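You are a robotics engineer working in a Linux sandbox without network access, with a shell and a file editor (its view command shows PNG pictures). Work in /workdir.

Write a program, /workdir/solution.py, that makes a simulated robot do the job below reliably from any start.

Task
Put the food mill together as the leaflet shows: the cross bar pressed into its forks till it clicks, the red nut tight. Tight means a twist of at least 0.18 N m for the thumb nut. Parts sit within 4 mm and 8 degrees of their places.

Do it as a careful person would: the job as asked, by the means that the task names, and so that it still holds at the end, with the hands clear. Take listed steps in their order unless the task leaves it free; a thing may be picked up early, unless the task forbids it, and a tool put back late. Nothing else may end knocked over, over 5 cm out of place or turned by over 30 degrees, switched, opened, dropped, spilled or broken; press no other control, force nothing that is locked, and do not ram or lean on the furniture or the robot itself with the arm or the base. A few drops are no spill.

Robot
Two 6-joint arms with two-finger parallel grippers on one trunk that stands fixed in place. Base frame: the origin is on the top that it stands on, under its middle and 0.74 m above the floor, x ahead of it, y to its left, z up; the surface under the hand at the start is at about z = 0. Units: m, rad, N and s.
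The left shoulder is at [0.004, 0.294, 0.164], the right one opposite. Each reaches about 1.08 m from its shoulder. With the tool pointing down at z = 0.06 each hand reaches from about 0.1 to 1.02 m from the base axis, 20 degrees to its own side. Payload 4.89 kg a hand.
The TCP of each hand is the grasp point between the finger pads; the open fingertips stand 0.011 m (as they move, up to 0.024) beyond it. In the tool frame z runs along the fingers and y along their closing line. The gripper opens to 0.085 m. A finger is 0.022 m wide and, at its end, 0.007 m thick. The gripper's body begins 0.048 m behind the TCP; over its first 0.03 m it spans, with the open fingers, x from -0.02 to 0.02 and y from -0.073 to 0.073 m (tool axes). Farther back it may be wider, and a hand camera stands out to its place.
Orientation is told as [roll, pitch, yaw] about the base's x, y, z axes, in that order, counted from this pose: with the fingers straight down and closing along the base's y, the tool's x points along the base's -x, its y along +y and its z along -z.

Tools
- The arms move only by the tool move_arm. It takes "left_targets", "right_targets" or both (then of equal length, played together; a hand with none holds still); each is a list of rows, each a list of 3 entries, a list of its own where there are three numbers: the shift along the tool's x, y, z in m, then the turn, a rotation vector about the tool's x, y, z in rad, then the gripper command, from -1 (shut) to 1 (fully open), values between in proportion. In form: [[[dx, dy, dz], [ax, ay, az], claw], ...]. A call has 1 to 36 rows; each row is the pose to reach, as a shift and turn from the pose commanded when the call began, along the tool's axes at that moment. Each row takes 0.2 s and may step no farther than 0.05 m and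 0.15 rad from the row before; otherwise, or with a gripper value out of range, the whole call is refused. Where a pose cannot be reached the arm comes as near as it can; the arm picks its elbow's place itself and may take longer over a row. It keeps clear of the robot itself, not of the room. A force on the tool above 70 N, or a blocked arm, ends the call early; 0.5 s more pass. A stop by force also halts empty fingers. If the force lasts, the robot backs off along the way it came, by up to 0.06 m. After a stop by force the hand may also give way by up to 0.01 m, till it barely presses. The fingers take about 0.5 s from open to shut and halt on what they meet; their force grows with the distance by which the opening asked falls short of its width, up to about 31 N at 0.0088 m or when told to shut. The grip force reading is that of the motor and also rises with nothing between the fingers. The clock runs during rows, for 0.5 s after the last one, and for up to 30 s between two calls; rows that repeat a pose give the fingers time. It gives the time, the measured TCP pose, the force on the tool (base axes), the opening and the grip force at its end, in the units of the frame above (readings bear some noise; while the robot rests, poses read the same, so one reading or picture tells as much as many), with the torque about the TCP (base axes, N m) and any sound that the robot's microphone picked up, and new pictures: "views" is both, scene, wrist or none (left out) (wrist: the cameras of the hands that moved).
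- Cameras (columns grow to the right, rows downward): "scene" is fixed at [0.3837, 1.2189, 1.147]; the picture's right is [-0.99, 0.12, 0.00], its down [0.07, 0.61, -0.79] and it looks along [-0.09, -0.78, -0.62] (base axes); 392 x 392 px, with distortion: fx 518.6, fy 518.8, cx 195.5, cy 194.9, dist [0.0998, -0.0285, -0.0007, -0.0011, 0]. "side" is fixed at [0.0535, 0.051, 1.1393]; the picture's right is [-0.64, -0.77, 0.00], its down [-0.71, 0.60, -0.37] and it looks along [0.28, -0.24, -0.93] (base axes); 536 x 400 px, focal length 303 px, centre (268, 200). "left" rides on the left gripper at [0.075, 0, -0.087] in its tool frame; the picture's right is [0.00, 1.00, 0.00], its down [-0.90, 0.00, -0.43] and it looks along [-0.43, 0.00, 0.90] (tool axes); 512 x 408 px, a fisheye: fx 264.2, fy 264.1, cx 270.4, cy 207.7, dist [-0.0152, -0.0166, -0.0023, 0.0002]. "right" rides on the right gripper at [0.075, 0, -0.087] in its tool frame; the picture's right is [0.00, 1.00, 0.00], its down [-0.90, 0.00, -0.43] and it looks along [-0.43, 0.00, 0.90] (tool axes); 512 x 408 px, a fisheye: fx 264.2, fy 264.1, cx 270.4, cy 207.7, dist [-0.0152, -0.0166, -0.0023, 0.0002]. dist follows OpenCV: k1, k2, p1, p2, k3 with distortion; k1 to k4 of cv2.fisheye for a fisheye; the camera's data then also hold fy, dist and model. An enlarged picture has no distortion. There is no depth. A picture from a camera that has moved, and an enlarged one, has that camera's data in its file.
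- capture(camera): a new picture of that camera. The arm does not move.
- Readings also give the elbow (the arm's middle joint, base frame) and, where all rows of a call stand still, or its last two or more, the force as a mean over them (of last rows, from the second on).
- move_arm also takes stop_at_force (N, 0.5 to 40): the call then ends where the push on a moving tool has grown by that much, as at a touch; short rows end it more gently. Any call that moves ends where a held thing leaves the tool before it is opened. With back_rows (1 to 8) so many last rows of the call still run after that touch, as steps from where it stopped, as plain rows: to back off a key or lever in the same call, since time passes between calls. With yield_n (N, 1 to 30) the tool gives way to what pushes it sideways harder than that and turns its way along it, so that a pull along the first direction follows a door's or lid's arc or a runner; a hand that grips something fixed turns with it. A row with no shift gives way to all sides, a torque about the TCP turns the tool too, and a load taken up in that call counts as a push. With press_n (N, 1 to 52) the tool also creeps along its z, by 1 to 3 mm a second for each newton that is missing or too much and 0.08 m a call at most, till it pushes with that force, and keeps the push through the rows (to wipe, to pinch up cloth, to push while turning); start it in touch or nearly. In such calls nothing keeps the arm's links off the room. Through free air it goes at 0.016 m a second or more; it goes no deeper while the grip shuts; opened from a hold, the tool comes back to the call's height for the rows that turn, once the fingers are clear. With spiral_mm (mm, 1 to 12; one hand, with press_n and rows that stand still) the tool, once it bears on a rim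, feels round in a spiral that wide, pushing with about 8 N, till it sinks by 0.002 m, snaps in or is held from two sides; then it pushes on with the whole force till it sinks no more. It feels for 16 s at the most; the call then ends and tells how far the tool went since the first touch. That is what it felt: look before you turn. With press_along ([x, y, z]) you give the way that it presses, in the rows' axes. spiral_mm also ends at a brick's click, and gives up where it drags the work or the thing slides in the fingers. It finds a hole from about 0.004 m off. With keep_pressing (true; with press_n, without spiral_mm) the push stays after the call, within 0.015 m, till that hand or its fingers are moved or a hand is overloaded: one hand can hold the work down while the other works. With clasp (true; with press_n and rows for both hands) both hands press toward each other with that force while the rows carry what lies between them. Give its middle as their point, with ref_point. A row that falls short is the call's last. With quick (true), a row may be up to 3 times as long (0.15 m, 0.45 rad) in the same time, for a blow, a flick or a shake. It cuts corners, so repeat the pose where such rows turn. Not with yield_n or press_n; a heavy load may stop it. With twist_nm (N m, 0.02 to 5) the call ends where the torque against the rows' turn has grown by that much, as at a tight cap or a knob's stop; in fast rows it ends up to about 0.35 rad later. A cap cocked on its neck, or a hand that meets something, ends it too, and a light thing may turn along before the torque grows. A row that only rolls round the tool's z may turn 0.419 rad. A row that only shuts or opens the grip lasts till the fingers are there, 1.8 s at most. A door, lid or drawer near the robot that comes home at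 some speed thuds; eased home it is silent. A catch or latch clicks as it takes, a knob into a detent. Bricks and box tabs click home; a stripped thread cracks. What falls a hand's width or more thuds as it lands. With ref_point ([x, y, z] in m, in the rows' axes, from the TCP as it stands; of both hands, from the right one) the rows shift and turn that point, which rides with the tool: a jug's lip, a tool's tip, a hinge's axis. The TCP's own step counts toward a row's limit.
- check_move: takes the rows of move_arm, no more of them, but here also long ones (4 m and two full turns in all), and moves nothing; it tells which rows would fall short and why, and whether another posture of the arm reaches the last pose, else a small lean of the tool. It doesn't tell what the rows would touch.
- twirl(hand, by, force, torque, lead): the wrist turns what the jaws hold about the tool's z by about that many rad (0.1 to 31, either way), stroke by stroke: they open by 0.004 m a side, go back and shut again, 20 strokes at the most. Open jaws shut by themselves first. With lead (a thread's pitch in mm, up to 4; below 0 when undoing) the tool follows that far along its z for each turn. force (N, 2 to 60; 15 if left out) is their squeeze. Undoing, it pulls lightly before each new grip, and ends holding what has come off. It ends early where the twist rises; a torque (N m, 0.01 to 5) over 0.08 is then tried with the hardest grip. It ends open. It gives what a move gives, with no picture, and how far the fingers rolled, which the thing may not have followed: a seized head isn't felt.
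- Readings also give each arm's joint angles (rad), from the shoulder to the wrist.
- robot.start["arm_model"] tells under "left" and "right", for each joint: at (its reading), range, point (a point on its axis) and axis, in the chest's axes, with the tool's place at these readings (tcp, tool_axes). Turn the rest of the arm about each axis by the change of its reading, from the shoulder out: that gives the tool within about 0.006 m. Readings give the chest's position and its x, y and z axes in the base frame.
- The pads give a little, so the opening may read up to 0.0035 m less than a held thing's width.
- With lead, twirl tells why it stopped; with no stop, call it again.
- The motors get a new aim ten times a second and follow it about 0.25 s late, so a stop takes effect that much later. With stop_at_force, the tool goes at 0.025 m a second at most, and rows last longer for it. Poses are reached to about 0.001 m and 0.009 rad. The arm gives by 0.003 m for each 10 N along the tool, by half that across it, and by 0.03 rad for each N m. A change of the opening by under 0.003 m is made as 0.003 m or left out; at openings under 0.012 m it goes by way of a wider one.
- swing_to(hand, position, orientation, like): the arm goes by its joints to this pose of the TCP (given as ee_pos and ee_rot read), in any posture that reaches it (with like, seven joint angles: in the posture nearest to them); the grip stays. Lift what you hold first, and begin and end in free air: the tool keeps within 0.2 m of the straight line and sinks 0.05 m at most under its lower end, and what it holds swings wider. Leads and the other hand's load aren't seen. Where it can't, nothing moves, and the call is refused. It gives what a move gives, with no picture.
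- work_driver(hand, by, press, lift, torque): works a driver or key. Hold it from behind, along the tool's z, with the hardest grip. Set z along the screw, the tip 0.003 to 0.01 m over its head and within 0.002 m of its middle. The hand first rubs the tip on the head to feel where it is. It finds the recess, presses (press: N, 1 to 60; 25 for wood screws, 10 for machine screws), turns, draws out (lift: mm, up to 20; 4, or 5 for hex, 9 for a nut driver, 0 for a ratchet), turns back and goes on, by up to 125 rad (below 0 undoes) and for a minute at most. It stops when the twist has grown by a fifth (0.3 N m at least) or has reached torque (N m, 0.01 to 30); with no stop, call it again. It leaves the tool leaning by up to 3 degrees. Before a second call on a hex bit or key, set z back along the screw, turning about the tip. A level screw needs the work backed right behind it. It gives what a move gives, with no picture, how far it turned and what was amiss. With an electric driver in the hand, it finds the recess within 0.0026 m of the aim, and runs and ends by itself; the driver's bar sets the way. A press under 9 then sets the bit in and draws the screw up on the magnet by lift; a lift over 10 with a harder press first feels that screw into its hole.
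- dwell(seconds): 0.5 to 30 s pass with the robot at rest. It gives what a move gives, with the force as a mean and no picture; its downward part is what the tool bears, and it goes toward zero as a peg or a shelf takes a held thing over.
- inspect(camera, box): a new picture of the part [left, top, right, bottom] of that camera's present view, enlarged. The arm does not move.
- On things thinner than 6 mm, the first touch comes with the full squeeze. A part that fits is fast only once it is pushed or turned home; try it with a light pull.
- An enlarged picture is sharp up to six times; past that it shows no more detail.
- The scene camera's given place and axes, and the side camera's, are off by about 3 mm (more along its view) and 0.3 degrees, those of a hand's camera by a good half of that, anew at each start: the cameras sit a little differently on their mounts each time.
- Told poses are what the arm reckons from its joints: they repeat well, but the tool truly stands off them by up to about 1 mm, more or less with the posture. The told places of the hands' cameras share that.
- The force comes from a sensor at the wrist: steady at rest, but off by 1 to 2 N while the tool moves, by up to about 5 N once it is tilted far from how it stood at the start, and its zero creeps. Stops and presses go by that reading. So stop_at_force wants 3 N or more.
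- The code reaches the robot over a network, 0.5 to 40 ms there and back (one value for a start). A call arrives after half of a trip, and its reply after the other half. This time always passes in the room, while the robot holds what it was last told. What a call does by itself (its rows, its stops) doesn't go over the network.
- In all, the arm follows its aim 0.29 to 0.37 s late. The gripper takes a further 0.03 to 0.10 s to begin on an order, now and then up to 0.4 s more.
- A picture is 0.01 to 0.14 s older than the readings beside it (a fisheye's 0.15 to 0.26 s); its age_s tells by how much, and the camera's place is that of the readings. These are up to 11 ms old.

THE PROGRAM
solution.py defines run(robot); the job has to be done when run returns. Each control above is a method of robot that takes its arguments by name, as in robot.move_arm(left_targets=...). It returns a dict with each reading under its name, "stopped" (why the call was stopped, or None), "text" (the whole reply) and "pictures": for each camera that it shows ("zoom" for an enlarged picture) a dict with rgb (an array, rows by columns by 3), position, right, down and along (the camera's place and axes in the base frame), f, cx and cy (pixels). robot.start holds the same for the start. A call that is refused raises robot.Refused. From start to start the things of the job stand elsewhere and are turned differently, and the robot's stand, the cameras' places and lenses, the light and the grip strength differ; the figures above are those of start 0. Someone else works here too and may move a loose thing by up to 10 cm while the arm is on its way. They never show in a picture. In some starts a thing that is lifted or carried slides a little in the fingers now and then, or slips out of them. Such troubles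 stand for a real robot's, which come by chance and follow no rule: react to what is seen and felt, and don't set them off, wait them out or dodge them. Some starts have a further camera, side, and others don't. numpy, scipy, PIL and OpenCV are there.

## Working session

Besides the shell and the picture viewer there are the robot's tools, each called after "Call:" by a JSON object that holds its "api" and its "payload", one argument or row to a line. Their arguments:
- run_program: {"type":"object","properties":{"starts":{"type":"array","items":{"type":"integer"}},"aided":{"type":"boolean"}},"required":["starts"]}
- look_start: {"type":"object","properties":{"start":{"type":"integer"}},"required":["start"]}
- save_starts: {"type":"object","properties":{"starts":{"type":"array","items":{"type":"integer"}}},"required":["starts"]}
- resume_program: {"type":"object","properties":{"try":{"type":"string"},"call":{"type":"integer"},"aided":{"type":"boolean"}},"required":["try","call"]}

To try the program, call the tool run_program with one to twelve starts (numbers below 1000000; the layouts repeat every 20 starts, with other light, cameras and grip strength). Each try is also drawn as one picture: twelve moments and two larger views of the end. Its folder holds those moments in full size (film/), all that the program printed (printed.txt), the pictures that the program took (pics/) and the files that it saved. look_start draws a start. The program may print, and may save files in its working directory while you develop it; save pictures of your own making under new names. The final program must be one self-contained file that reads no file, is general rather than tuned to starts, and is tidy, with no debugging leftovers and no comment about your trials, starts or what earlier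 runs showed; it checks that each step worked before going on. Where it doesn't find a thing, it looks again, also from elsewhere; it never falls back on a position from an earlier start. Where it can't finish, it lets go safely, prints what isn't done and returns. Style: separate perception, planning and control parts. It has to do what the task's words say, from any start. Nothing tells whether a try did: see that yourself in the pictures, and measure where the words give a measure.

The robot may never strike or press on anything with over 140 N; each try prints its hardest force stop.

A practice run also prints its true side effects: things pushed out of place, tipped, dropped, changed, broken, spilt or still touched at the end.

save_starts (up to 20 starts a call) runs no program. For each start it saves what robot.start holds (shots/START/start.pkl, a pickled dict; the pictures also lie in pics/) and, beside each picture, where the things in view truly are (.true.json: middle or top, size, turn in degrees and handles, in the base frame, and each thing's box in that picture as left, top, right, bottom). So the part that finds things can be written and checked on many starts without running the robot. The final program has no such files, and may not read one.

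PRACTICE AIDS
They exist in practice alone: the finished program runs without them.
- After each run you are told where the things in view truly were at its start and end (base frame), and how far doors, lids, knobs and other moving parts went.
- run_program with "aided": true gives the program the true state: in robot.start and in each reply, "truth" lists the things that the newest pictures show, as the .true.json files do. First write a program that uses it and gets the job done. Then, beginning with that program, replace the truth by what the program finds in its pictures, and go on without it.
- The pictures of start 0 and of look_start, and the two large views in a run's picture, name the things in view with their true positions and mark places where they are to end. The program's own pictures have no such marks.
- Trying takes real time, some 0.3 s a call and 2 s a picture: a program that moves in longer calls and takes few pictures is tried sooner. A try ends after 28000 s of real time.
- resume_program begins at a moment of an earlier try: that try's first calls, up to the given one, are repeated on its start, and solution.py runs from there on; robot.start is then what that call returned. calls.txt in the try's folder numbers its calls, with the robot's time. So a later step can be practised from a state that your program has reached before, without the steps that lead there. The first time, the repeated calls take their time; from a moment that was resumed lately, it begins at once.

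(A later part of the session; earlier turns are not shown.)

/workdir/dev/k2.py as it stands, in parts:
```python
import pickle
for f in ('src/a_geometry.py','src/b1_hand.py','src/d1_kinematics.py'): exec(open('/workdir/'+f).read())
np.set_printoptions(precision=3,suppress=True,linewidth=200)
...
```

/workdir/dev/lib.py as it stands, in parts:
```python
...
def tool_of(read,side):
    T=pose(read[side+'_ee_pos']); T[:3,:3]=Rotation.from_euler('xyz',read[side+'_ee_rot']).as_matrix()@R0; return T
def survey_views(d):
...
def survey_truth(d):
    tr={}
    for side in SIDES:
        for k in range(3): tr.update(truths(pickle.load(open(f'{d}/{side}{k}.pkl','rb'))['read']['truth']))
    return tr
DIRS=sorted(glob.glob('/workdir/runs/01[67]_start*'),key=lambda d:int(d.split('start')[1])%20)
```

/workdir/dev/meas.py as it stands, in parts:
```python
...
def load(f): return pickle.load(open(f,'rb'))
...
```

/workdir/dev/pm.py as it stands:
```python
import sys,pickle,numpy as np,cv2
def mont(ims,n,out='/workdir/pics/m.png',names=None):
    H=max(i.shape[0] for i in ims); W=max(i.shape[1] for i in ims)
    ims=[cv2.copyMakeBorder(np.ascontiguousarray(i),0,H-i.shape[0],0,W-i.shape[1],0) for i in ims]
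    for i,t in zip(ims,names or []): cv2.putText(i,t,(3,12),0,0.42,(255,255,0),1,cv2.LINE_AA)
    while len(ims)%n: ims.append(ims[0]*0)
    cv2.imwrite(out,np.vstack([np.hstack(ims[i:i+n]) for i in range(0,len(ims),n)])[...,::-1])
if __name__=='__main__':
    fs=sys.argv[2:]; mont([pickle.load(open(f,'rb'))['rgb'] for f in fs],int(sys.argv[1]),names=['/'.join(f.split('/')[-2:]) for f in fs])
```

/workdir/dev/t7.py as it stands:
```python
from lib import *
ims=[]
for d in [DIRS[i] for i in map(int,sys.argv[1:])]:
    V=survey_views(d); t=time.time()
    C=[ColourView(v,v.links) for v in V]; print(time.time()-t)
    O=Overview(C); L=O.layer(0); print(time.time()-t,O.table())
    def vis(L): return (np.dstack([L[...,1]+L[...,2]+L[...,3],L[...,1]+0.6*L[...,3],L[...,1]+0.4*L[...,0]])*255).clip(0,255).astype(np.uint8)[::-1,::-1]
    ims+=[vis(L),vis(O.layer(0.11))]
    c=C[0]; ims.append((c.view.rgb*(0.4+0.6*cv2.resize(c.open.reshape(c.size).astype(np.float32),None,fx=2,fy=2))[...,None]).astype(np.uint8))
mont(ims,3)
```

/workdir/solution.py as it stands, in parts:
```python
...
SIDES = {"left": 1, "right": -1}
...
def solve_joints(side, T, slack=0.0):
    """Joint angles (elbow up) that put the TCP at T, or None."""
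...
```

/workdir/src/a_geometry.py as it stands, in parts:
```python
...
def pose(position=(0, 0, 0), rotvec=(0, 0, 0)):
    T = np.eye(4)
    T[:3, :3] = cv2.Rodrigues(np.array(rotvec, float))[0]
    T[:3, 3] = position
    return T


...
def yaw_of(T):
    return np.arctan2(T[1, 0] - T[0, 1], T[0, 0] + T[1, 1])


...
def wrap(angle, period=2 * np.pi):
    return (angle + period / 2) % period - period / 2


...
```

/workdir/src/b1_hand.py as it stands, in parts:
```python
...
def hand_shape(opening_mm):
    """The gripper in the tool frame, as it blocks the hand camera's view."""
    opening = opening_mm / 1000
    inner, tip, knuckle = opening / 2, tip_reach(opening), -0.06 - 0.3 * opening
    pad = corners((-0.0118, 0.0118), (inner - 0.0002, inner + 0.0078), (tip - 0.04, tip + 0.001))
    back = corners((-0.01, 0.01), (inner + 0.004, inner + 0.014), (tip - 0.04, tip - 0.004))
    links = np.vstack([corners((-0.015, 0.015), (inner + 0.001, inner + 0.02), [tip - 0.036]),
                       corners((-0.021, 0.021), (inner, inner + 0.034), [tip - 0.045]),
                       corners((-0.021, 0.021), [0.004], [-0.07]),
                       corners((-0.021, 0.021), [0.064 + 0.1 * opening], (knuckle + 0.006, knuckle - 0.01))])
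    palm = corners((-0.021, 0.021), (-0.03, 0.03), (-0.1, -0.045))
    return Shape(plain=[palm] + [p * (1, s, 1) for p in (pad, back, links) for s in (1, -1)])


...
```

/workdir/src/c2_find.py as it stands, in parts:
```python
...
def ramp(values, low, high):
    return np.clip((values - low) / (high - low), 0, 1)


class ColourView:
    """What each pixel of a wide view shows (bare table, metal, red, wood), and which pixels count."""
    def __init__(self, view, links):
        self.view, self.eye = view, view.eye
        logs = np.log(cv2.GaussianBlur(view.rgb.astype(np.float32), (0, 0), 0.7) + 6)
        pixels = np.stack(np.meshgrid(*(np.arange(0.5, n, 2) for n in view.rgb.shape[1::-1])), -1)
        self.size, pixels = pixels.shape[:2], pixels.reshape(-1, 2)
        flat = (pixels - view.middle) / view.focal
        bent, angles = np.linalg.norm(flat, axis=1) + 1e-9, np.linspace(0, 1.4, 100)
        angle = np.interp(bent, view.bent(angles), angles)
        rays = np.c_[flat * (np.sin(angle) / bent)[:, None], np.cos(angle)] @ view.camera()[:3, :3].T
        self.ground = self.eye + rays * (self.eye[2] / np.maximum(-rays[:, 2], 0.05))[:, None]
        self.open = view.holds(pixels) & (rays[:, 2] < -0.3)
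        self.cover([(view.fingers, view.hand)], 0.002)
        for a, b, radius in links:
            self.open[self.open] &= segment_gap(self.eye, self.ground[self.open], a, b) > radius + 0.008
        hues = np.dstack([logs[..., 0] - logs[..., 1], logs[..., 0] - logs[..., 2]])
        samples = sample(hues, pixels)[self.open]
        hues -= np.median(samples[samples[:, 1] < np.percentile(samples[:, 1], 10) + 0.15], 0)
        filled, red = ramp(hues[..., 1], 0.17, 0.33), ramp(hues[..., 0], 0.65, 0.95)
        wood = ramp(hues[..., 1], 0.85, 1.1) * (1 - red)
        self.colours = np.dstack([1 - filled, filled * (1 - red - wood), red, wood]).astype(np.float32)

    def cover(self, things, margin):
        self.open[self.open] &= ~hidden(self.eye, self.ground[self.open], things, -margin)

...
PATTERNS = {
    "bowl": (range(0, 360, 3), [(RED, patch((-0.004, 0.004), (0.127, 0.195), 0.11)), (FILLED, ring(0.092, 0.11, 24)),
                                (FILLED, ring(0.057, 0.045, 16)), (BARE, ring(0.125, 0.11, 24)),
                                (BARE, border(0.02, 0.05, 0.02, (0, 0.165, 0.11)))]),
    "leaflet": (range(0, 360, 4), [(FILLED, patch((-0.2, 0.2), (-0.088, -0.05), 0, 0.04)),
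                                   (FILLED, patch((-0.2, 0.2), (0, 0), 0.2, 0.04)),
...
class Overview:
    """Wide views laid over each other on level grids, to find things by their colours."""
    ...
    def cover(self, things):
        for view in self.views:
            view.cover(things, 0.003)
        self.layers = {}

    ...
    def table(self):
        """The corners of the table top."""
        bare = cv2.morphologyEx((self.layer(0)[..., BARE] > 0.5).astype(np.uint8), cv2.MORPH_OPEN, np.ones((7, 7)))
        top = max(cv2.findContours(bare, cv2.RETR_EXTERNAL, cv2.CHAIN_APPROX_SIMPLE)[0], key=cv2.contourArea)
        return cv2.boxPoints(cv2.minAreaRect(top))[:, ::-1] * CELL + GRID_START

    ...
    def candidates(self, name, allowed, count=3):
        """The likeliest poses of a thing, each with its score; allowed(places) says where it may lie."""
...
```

View /workdir/pics/m.png

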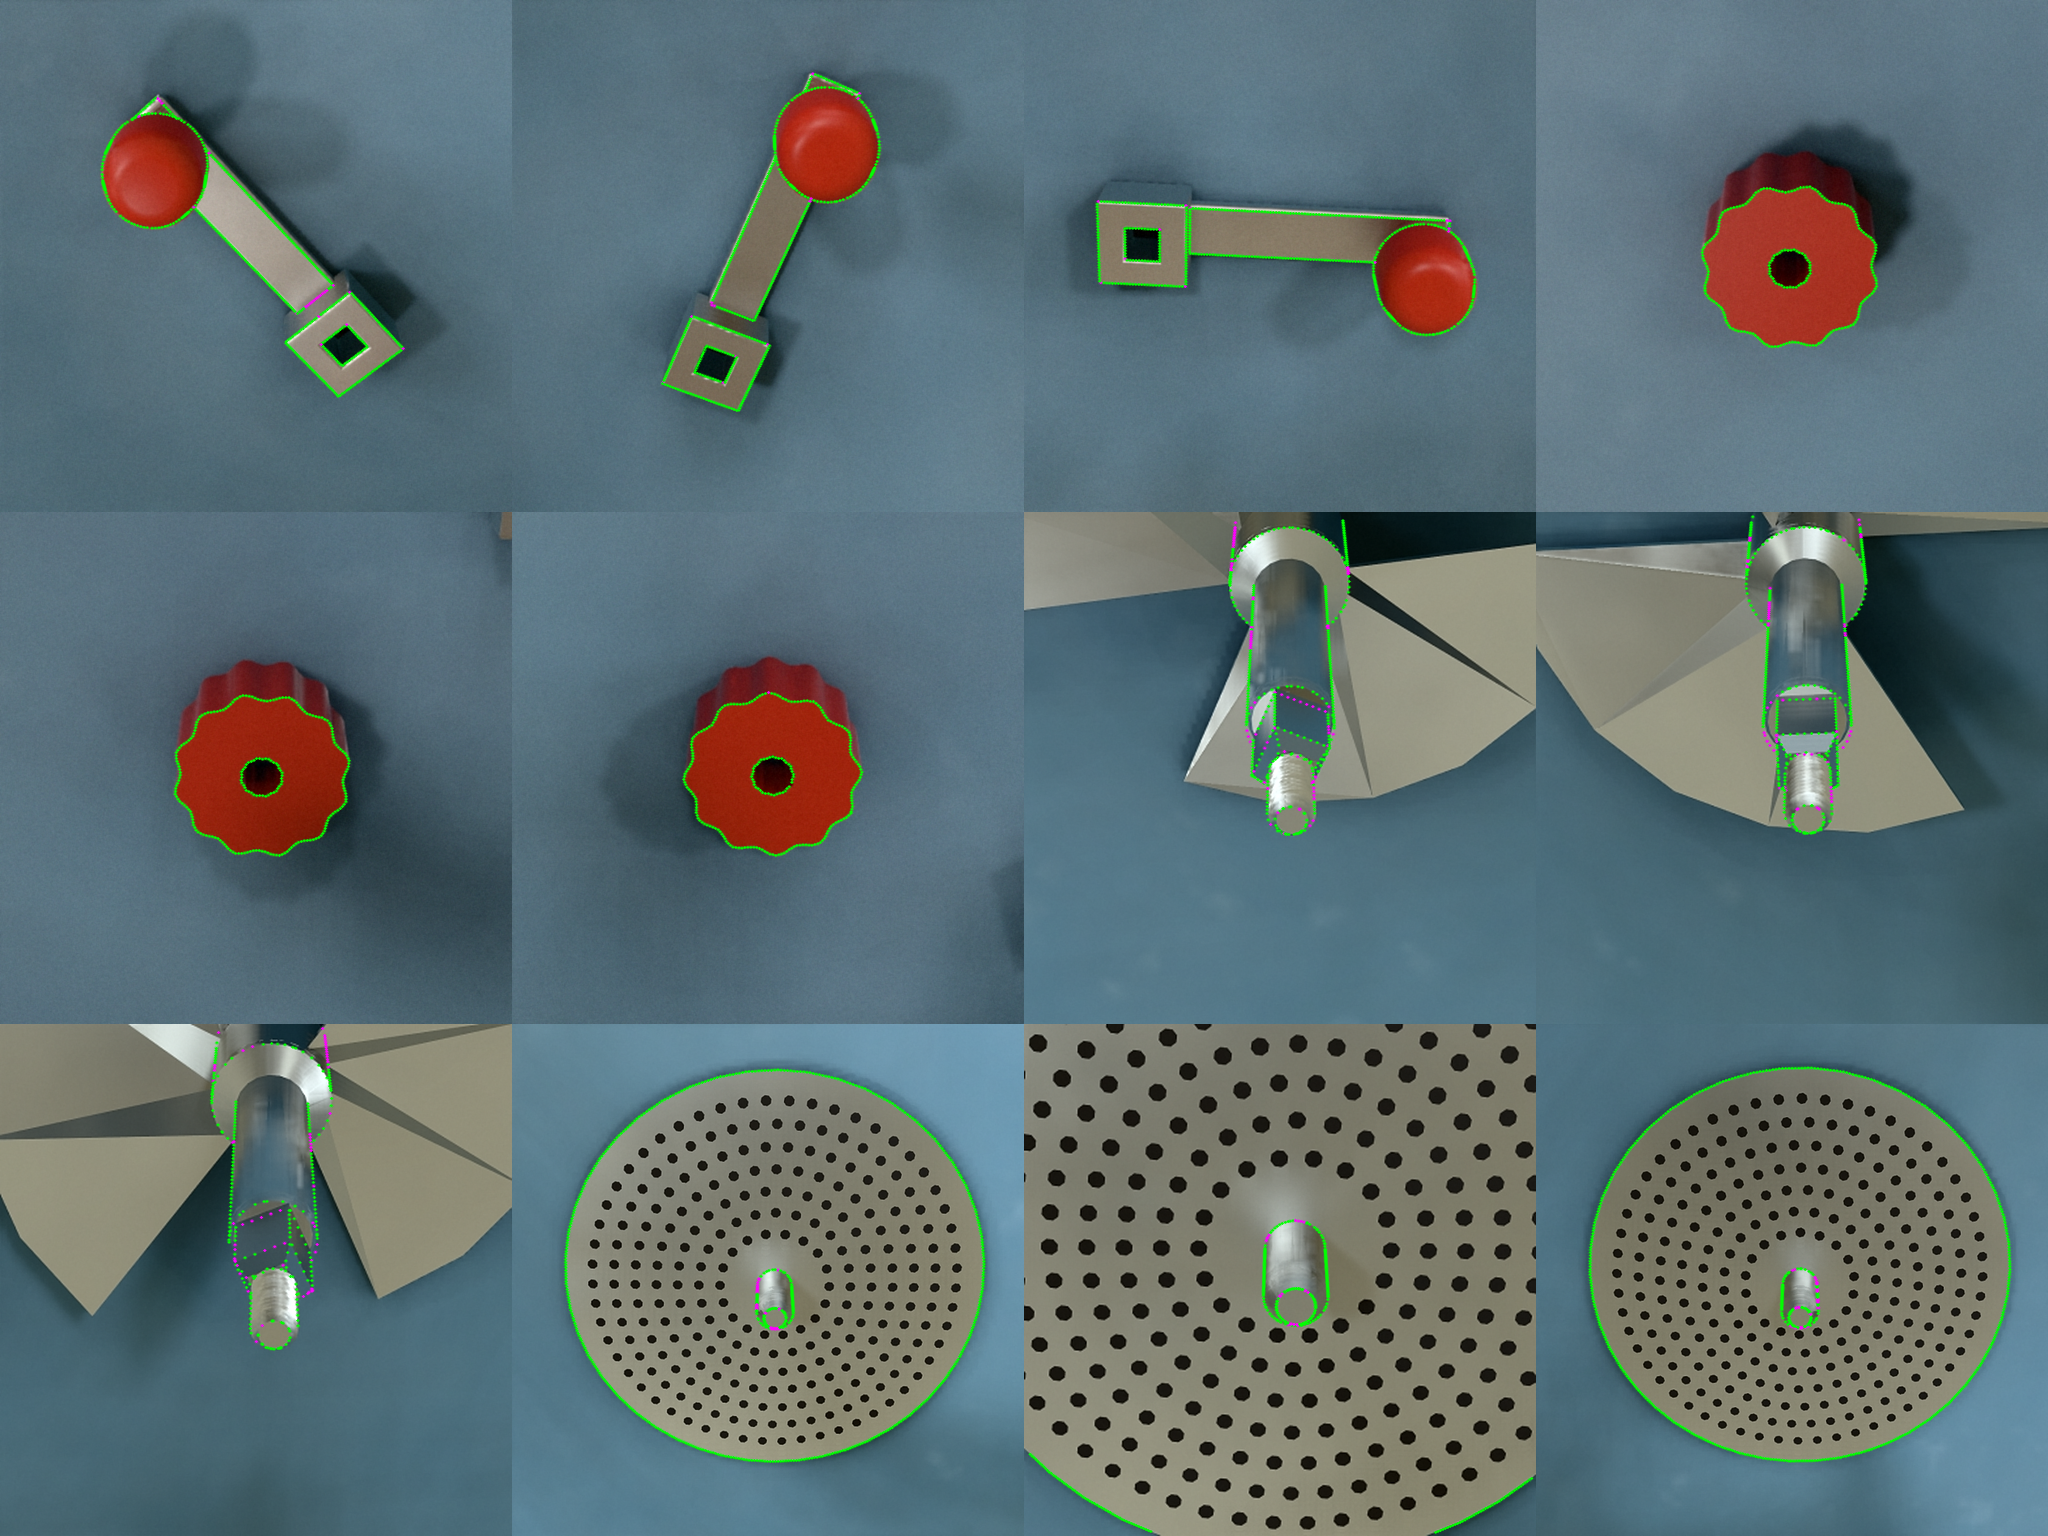

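```bash
cd /workdir; sed -i 's/samples = sample(hues, pixels)\[self.open\]/samples = hues[::2, ::2].reshape(-1, 2)[self.open]/' src/c2_find.py; cd dev; python t7.py 4 9 14
```

```text
0.5519909858703613
0.7133638858795166 [[-0.063 -0.673]
 [-0.063  0.716]
 [ 0.831  0.716]
 [ 0.831 -0.673]]
0.5001914501190186
0.5955483913421631 [[ 0.831 -0.877]
 [-0.063 -0.877]
 [-0.063  0.518]
 [ 0.831  0.518]]
0.5041794776916504
0.5854871273040771 [[-0.15  -0.724]
 [-0.15   0.668]
 [ 0.735  0.668]
 [ 0.735 -0.724]]
```

View /workdir/pics/m.png

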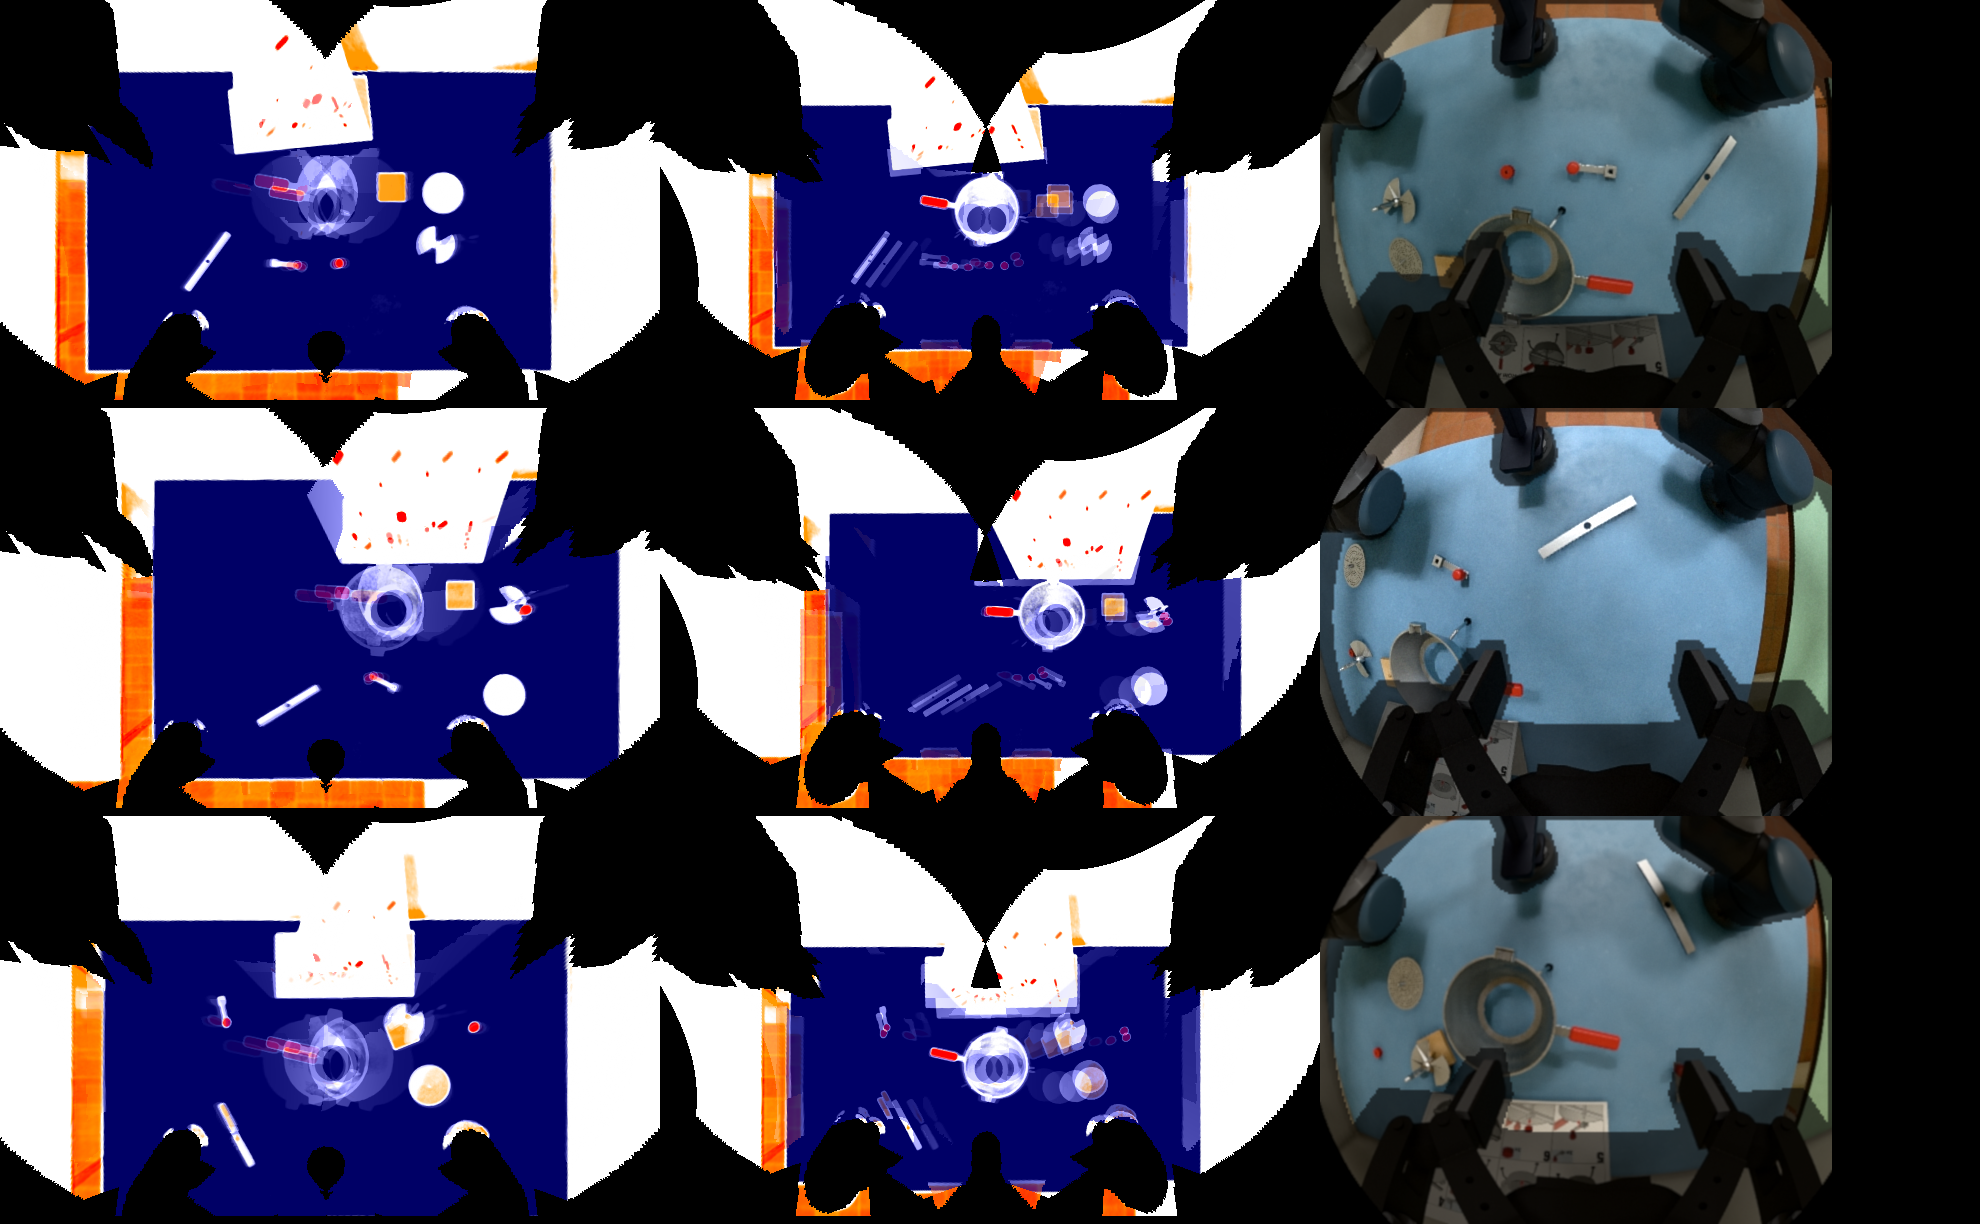

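```bash
cd /workdir; python - <<'E'
s=open('src/c2_find.py').read()
s=s.replace("filled * (1 - red - wood), red","filled * (1 - red), red")
s=s.replace("wood = ramp(hues[..., 1], 0.85, 1.1) * (1 - red)","wood = ramp(hues[..., 1], 0.8, 1.1) * (1 - red)")
open('src/c2_find.py','w').write(s)
s=open('src/b1_hand.py').read()
s=s.replace("(-0.1, -0.045))","(-0.1, -0.055))")
open('src/b1_hand.py','w').write(s)
E
cat > dev/t8.py <<'E'
from lib import *
SYM={'bowl':2*np.pi,'leaflet':np.pi,'stand':np.pi/2,'crank':2*np.pi,'bar':np.pi,'disc':1e-3,'paddle':np.pi,'nut':1e-3}
for d in [DIRS[i] for i in (map(int,sys.argv[1:]) if sys.argv[1:] else range(20))]:
    V=survey_views(d); t=time.time(); tr=survey_truth(d)
    O=Overview([ColourView(v,v.links) for v in V]); tab=O.table()
    lo,hi=tab.min(0)+0.01,tab.max(0)-0.01
    allowed=lambda p:((p>lo)&(p<hi)).all(1)
    known=[]; line=''
    for n in PATTERNS:
        cs=O.candidates(n,allowed)
        res=[]
        for sc,T in cs:
            sp=[.004,.004,.001,.005,.005,.06] if n!='paddle' else [.005,.005,.007,.08,.08,.15]
            r=fit(SHAPES[n],T,V,sp,known) if n!='leaflet' else Fit(T,1,0)
            res.append((sc,r))
        if not res: line+=f' |{n} NONE'; continue
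        sc,r=max(res,key=lambda x:x[0]*x[1].support)
        if n in tr: e=np.linalg.norm((r.pose[:3,3]-tr[n][:3,3])[:2])*1e3; a=np.degrees(wrap(yaw_of(r.pose)-yaw_of(tr[n]),SYM[n]))
        else: e=a=np.nan
        oth=max([(s*x.support,s,x.support) for s,x in res if x is not r],default=(0,0,0))
        line+=f' |{n[:3]} {e:.0f}mm {a:.0f}d {sc:.2f}/{r.support:.2f} ({oth[1]:.1f}/{oth[2]:.1f})'
        known.append((SHAPES[n],r.pose)); O.cover(known[-1:])
    print(d[-2:],'%.0fs'%(time.time()-t),line,flush=True)
E
cd dev; (python t8.py 0 1 2 3 4 5 6 7 8 9 > /tmp/a.txt & python t8.py 10 11 12 13 14 15 16 17 18 19 > /tmp/b.txt; wait); cat /tmp/a.txt /tmp/b.txt
```

```text
40 16s  |bow 2mm -0d 0.47/0.83 (0.0/0.0) |lea nanmm nand 0.81/1.00 (0.5/1.0) |sta 1mm -0d 0.64/0.94 (0.4/0.4) |cra 0mm -0d 0.80/0.78 (0.2/0.3) |bar 1mm 0d 0.86/0.95 (0.5/0.8) |dis 2mm -0d 0.87/0.74 (0.5/0.4) |pad 1mm 1d 0.86/0.72 (0.7/0.4) |nut 3mm 0d 0.87/0.86 (0.0/0.0)
41 17s  |bow 1mm 0d 0.37/0.83 (0.0/0.0) |lea nanmm nand 0.78/1.00 (0.6/1.0) |sta 2mm 0d 0.77/0.92 (0.4/0.4) |cra 1mm -1d 0.81/0.83 (0.2/0.4) |bar 2mm 0d 0.87/0.95 (0.6/0.7) |dis 3mm 0d 0.87/0.88 (0.3/0.7) |pad 2mm 0d 0.86/0.72 (0.4/0.3) |nut 2mm 0d 0.91/0.86 (0.0/0.0)
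42 17s  |bow 1mm 0d 0.36/0.81 (0.2/0.3) |lea nanmm nand 0.80/1.00 (0.5/1.0) |sta 1mm -0d 0.47/0.91 (0.3/0.6) |cra 1mm -1d 0.80/0.85 (0.2/0.2) |bar 0mm 0d 0.85/0.95 (0.5/0.7) |dis 1mm 0d 0.82/0.89 (0.3/0.5) |pad 1mm 1d 0.86/0.68 (0.6/0.3) |nut 1mm -0d 0.91/0.80 (0.0/0.0)
43 16s  |bow 2mm 1d 0.43/0.79 (0.0/0.0) |lea nanmm nand 0.81/1.00 (0.6/1.0) |sta 1mm 0d 0.64/0.87 (0.4/0.4) |cra 3mm 1d 0.78/0.68 (0.2/0.5) |bar 3mm -0d 0.85/0.86 (0.6/0.7) |dis 2mm -0d 0.87/0.67 (0.4/0.5) |pad 2mm 2d 0.86/0.69 (0.5/0.3) |nut 3mm 0d 0.90/0.78 (0.0/0.0)
24 15s  |bow 2mm 1d 0.37/0.82 (0.0/0.0) |lea nanmm nand 0.78/1.00 (0.5/1.0) |sta 2mm -0d 0.81/0.93 (0.5/0.5) |cra 2mm 1d 0.73/0.77 (0.2/0.4) |bar 2mm 1d 0.86/0.95 (0.5/0.7) |dis 1mm -0d 0.87/0.87 (0.4/0.4) |pad 2mm 2d 0.85/0.68 (0.7/0.3) |nut 1mm -0d 0.91/0.82 (0.0/0.0)
25 18s  |bow 3mm -1d 0.29/0.76 (0.2/0.3) |lea nanmm nand 0.79/1.00 (0.6/1.0) |sta 4mm 0d 0.67/0.93 (0.4/0.5) |cra 4mm -0d 0.69/0.67 (0.2/0.3) |bar 4mm 1d 0.83/0.89 (0.6/0.7) |dis 3mm 0d 0.87/0.87 (0.5/0.4) |pad 3mm 1d 0.86/0.68 (0.6/0.2) |nut 3mm -0d 0.91/0.83 (0.2/0.3)
26 16s  |bow 1mm 1d 0.26/0.82 (0.0/0.0) |lea 9mm -2d 0.81/1.00 (0.5/1.0) |sta 2mm -0d 0.44/0.93 (0.3/0.4) |cra 2mm 0d 0.77/0.84 (0.2/0.4) |bar 2mm -0d 0.84/0.90 (0.5/0.8) |dis 1mm 0d 0.86/0.81 (0.6/0.4) |pad 2mm 1d 0.86/0.71 (0.7/0.2) |nut 2mm 0d 0.67/0.77 (0.0/0.0)
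27 15s  |bow 2mm -0d 0.29/0.81 (0.0/0.0) |lea nanmm nand 0.79/1.00 (0.5/1.0) |sta 1mm 0d 0.45/0.91 (0.3/0.4) |cra 6mm 2d 0.74/0.73 (0.2/0.5) |bar 4mm 0d 0.83/0.91 (0.5/0.7) |dis 2mm -0d 0.87/0.87 (0.5/0.4) |pad 2mm 0d 0.86/0.67 (0.7/0.3) |nut 1mm 0d 0.87/0.77 (0.0/0.0)
28 17s  |bow 3mm -1d 0.46/0.76 (0.0/0.0) |lea nanmm nand 0.80/1.00 (0.5/1.0) |sta 2mm 0d 0.51/0.88 (0.3/0.4) |cra 2mm -0d 0.78/0.68 (0.2/0.4) |bar 1mm -0d 0.84/0.88 (0.6/0.7) |dis 2mm 0d 0.76/0.88 (0.5/0.5) |pad 1mm 2d 0.84/0.62 (0.7/0.2) |nut 1mm -0d 0.90/0.78 (0.2/0.1)
29 16s  |bow 2mm 1d 0.34/0.78 (0.0/0.0) |lea nanmm nand 0.81/1.00 (0.6/1.0) |sta 2mm 0d 0.61/0.93 (0.4/0.4) |cra 1mm -0d 0.78/0.82 (0.5/0.4) |bar 2mm 0d 0.83/0.95 (0.5/0.7) |dis 2mm -0d 0.87/0.92 (0.3/0.5) |pad 2mm 2d 0.60/0.71 (0.5/0.2) |nut 2mm 0d 0.88/0.76 (0.0/0.0)
30 15s  |bow 3mm 0d 0.39/0.81 (0.0/0.0) |lea nanmm nand 0.80/1.00 (0.6/1.0) |sta 3mm 0d 0.59/0.91 (0.3/0.6) |cra 2mm 0d 0.81/0.85 (0.0/0.0) |bar 2mm 1d 0.83/0.94 (0.5/0.7) |dis 3mm -0d 0.87/0.91 (0.5/0.4) |pad 2mm 2d 0.83/0.71 (0.5/0.2) |nut 3mm 0d 0.91/0.79 (0.0/0.0)
31 16s  |bow 1mm 1d 0.44/0.77 (0.0/0.0) |lea nanmm nand 0.80/1.00 (0.5/1.0) |sta 2mm -1d 0.54/0.86 (0.4/0.5) |cra 2mm 1d 0.80/0.78 (0.2/0.5) |bar 3mm 1d 0.84/0.93 (0.5/0.8) |dis 3mm 0d 0.87/0.86 (0.4/0.4) |pad 3mm 1d 0.85/0.64 (0.5/0.4) |nut 5mm -0d 0.90/0.75 (0.0/0.0)
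32 16s  |bow 4mm -1d 0.43/0.82 (0.0/0.0) |lea nanmm nand 0.79/1.00 (0.5/1.0) |sta 3mm 1d 0.77/0.90 (0.4/0.6) |cra 2mm -0d 0.80/0.81 (0.2/0.5) |bar 2mm -0d 0.85/0.95 (0.5/0.7) |dis 4mm 0d 0.87/0.89 (0.5/0.4) |pad 3mm 1d 0.86/0.68 (0.7/0.2) |nut 5mm -0d 0.91/0.74 (0.0/0.0)
33 14s  |bow 2mm 0d 0.41/0.79 (0.0/0.0) |lea nanmm nand 0.78/1.00 (0.5/1.0) |sta 1mm -1d 0.67/0.93 (0.4/0.5) |cra 1mm -1d 0.77/0.80 (0.2/0.4) |bar 1mm 1d 0.85/0.91 (0.6/0.7) |dis 2mm -0d 0.87/0.85 (0.4/0.6) |pad 2mm 2d 0.86/0.68 (0.7/0.2) |nut 2mm -0d 0.90/0.80 (0.0/0.0)
34 15s  |bow 2mm 0d 0.51/0.84 (0.0/0.0) |lea 1mm 2d 0.82/1.00 (0.5/1.0) |sta 3mm 1d 0.31/0.54 (0.3/0.3) |cra 3mm -1d 0.69/0.72 (0.0/0.0) |bar 2mm 0d 0.83/0.67 (0.6/0.6) |dis 2mm -0d 0.87/0.83 (0.6/0.6) |pad 3mm 1d 0.78/0.61 (0.7/0.3) |nut 4mm 0d 0.89/0.71 (0.0/0.0)
35 16s  |bow 1mm 0d 0.45/0.82 (0.0/0.0) |lea 4mm 1d 0.82/1.00 (0.6/1.0) |sta 2mm -0d 0.84/0.92 (0.4/0.4) |cra 3mm -1d 0.75/0.78 (0.0/0.0) |bar 2mm -0d 0.86/0.79 (0.5/0.6) |dis 2mm -0d 0.87/0.76 (0.4/0.5) |pad 2mm 1d 0.86/0.72 (0.6/0.2) |nut 1mm -0d 0.91/0.82 (0.0/0.0)
36 15s  |bow 3mm 0d 0.49/0.80 (0.0/0.0) |lea nanmm nand 0.80/1.00 (0.6/1.0) |sta 3mm 0d 0.69/0.88 (0.4/0.4) |cra 1mm -1d 0.74/0.75 (0.2/0.4) |bar 2mm -1d 0.86/0.88 (0.6/0.7) |dis 3mm 0d 0.87/0.87 (0.4/0.5) |pad 3mm -0d 0.86/0.69 (0.6/0.2) |nut 5mm 0d 0.90/0.75 (0.0/0.0)
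37 14s  |bow 3mm 1d 0.44/0.79 (0.0/0.0) |lea nanmm nand 0.77/1.00 (0.5/1.0) |sta 3mm -0d 0.47/0.93 (0.3/0.4) |cra 3mm 1d 0.70/0.76 (0.0/0.0) |bar 3mm -0d 0.85/0.95 (0.5/0.8) |dis 2mm -0d 0.87/0.88 (0.5/0.6) |pad 2mm 2d 0.80/0.65 (0.7/0.3) |nut 2mm -0d 0.88/0.71 (0.0/0.0)
38 15s  |bow 3mm 1d 0.23/0.80 (0.0/0.0) |lea 11mm -0d 0.82/1.00 (0.5/1.0) |sta 3mm 1d 0.73/0.84 (0.5/0.5) |cra 3mm 0d 0.74/0.73 (0.2/0.5) |bar 5mm -1d 0.85/0.90 (0.6/0.5) |dis 1mm -0d 0.86/0.79 (0.4/0.5) |pad 4mm 1d 0.84/0.65 (0.5/0.3) |nut 1mm -0d 0.91/0.80 (0.0/0.0)
39 17s  |bow 2mm -0d 0.50/0.79 (0.0/0.0) |lea nanmm nand 0.80/1.00 (0.5/1.0) |sta 3mm 0d 0.58/0.79 (0.4/0.6) |cra 4mm -0d 0.80/0.76 (0.2/0.3) |bar 3mm -0d 0.85/0.92 (0.5/0.7) |dis 4mm -0d 0.87/0.85 (0.6/0.4) |pad 12mm 0d 0.76/0.64 (0.7/0.3) |nut 5mm 0d 0.88/0.69 (0.0/0.0)
```

```bash
cd /workdir; python - <<'E'
import sys; sys.path.insert(0,'dev')
from lib import *
for i in (0,3,7):
    s=pickle.load(open(f'shots/{i}/start.pkl','rb'))
    for side in SIDES: print(side,np.array(s[side+'_joint angles']),solve_joints(side,tool_of(s,side)))
print([ (j['range']) for j in s['arm_model']['left']['joints']] if 'joints' in s['arm_model']['left'] else s['arm_model']['left'])
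E
cat runs/013_start1/printed.txt | cut -c1-420 | head -40; sed -n '/^def run/,$p' runs/013_start1/solution.py | head -50; grep -n -i "snap" runs/008_start1/printed.txt runs/009_start1/printed.txt runs/010_start1/printed.txt | cut -c1-400
```

```text
left [0.421 0.272 0.    1.347 1.62  1.571 0.421] [0.4201 0.2728 1.3472 1.62   1.5708 0.4201]
right [-1.183 -0.255  0.     1.651  1.396  1.571 -1.183] [-1.1836 -0.2553  1.6521  1.3968  1.5708 -1.1836]
left [ 0.002 -0.162  0.     1.735  1.571  1.571  0.002] [ 0.0024 -0.1621  1.7342  1.5721  1.5708  0.0024]
right [ 0.372 -0.016  0.     1.435  1.415  1.571  0.37 ] [ 0.372  -0.0153  1.4345  1.4166  1.5719  0.37  ]
left [-0.18   0.031  0.     1.442  1.473  1.571 -0.182] [-0.1796  0.0325  1.4411  1.4736  1.5708 -0.1796]
right [0.417 0.271 0.    1.234 1.506 1.571 0.419] [0.417  0.2707 1.2353 1.506  1.5708 0.419 ]
{'at': [-0.18029, 0.03211, 0.0, 1.44112, 1.47306, 1.57062, -0.18064], 'range': [[-2.96706, 2.96706], [-1.65806, 1.95477], [0.0, 0.0], [0.03491, 2.86234], [-1.15192, 4.76475], [-2.96706, 2.96706], [-3.05433, 3.05433]], 'point': [[0.06, 0.42, 0.0], [0.0847, 0.2842, 0.0], [0.0847, 0.2842, 0.0], [0.0747, 0.4156, 0.4248], [0.4585, 0.4855, 0.463], [0.4813, 0.3606, 0.463], [0.5796, 0.3785, 0.363]], 'axis': [[0.0, 0.0, -1.0], [-0.1793, 0.9838, 0.0], [0.0, 0.0, 0.0], [-0.1793, 0.9838, 0.0], [0.1793, -0.9838, 0.0], [0.9838, 0.1793, -0.0002], [0.0002, 0.0002, 1.0]], 'slides': [False, False, False, False, False, False, False], 'tcp': [0.5796, 0.3785, 0.2209], 'tool_axes': [[-1.0, 0.0004, 0.0002], [0.0004, 1.0, -0.0002], [-0.0002, -0.0002, -1.0]]}
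t151.4 p=[0.4844, 0.2976, 0.249] rot=[0.012, 1.252, 1.143] F=[3.6, 4.5, 0.0] T=[-0.22, 0.15, -0.13] open=0.0 gf=33.2 stop= []
t153.1 p=[0.463, 0.2519, 0.1577] rot=[-0.011, 1.258, 1.129] F=[3.6, 4.4, 1.0] T=[-0.09, 0.1, -0.14] open=0.0 gf=32.6 stop= []
t154.6 p=[0.4312, 0.1836, 0.1582] rot=[0.005, 1.255, 1.138] F=[3.8, 4.6, -0.2] T=[-0.23, 0.17, -0.16] open=0.0 gf=33.7 stop= [] [-0.229, 0.25, 0.0, 2.026, 1.19, 0.73, 0.377]
time: 216.8
left_ee_pos: [0.4313, 0.1838, 0.1582]
left_ee_rot: [0.005, 1.255, 1.138]
left_ft_force: [4.0, 4.6, -0.2]
left_mean force: [3.89, 4.69, -0.23]
left_ft_torque: [-0.24, 0.18, -0.16]
left_opening: 0.0
left_gripper_force: 33.0
left_joint angles: [-0.23, 0.25, 0.0, 2.025, 1.19, 0.73, 0.377]
left_elbow: [0.1639, 0.4368, 0.576]
right_ee_pos: [0.3987, 0.1167, 0.1769]
right_ee_rot: [0.011, -0.014, -1.913]
right_ft_force: [0.1, -0.2, 0.2]
right_mean force: [0.05, -0.23, 0.18]
right_ft_torque: [0.01, 0.0, 0.0]
right_opening: 0.0396
right_gripper_force: 0.1
right_joint angles: [0.801, 0.377, 0.0, 1.557, 1.925, 1.587, 2.714]
right_elbow: [0.1638, -0.303, 0.5591]
chest position: [-0.0, 0.0001, 0.164]
chest axes: [[1.0, 0.0, 0.0], [0.0, 1.0, 0.0], [0.0, 0.0, 1.0]]
fingers rolled: 17.628
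strokes: 7
([0.398, 0.117, 0.157], 34.0, 0, [0.149, 0.165]) ([0.402, 0.152, 0.148], -6.0, 4, [0.125, 0.172]) ([0.399, 0.117, 0.103], -6.0, 0, [0.047, 0.159])
time: 279.3
left_ee_pos: [0.4313, 0.1838, 0.1582]
left_ee_rot: [0.005, 1.255, 1.138]
left_ft_force: [4.1, 4.7, -0.2]
left_mean force: [4.04, 4.69, -0.33]
left_ft_torque: [-0.23, 0.18, -0.18]
left_opening: 0.0
left_gripper_force: 32.5
left_joint angles: [-0.23, 0.25, 0.0, 2.025, 1.19, 0.73, 0.377]
left_elbow: [0.1639, 0.4368, 0.576]
right_ee_pos: [0.398, 0.1172, 0.1734]
right_ee_rot: [0.012, -0.014, -1.91]
right_ft_force: [0.2, -0.3, 0.0]
def run(robot):
    np.set_printoptions(precision=4,suppress=True,linewidth=200)
    L=Arm(robot,'left'); R=Arm(robot,'right'); rad=np.radians
    c=np.array([0.3995,0.1157])
    a=rad(65); t=rad(72); e=np.array([np.cos(a),np.sin(a)])
    goto(L,[0.3,0.7,0.36],[0,0,rad(65)],claw=-1); goto(L,[*(c+0.2*e),0.25],[0,t,a]); print(short(L))
    goto(L,[*(c+0.15*e),0.158],[0,t,a]); shot(L,'blk0',[([*c,0.15],0.04)]); print(short(L))
    goto(L,[*(c+0.075*e),0.158],[0,t,a]); shot(L,'blk1',[([*c,0.15],0.04)]); print(short(L),L.last['left_joint angles'])
    for k in range(4):
        R.last=robot.twirl(hand='right',by=20,lead=1.0,torque=0.25); print(R.last['text']); shot(L,'tw%d'%k,[([*c,0.15],0.04)]); R.last=robot.capture(camera='scene'); print(tr(R,'thumb nut'),tr(R,'mill crank'),tr(R,'paddle'))
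        save('scene%d'%k,R.last['pictures']['scene'])
```

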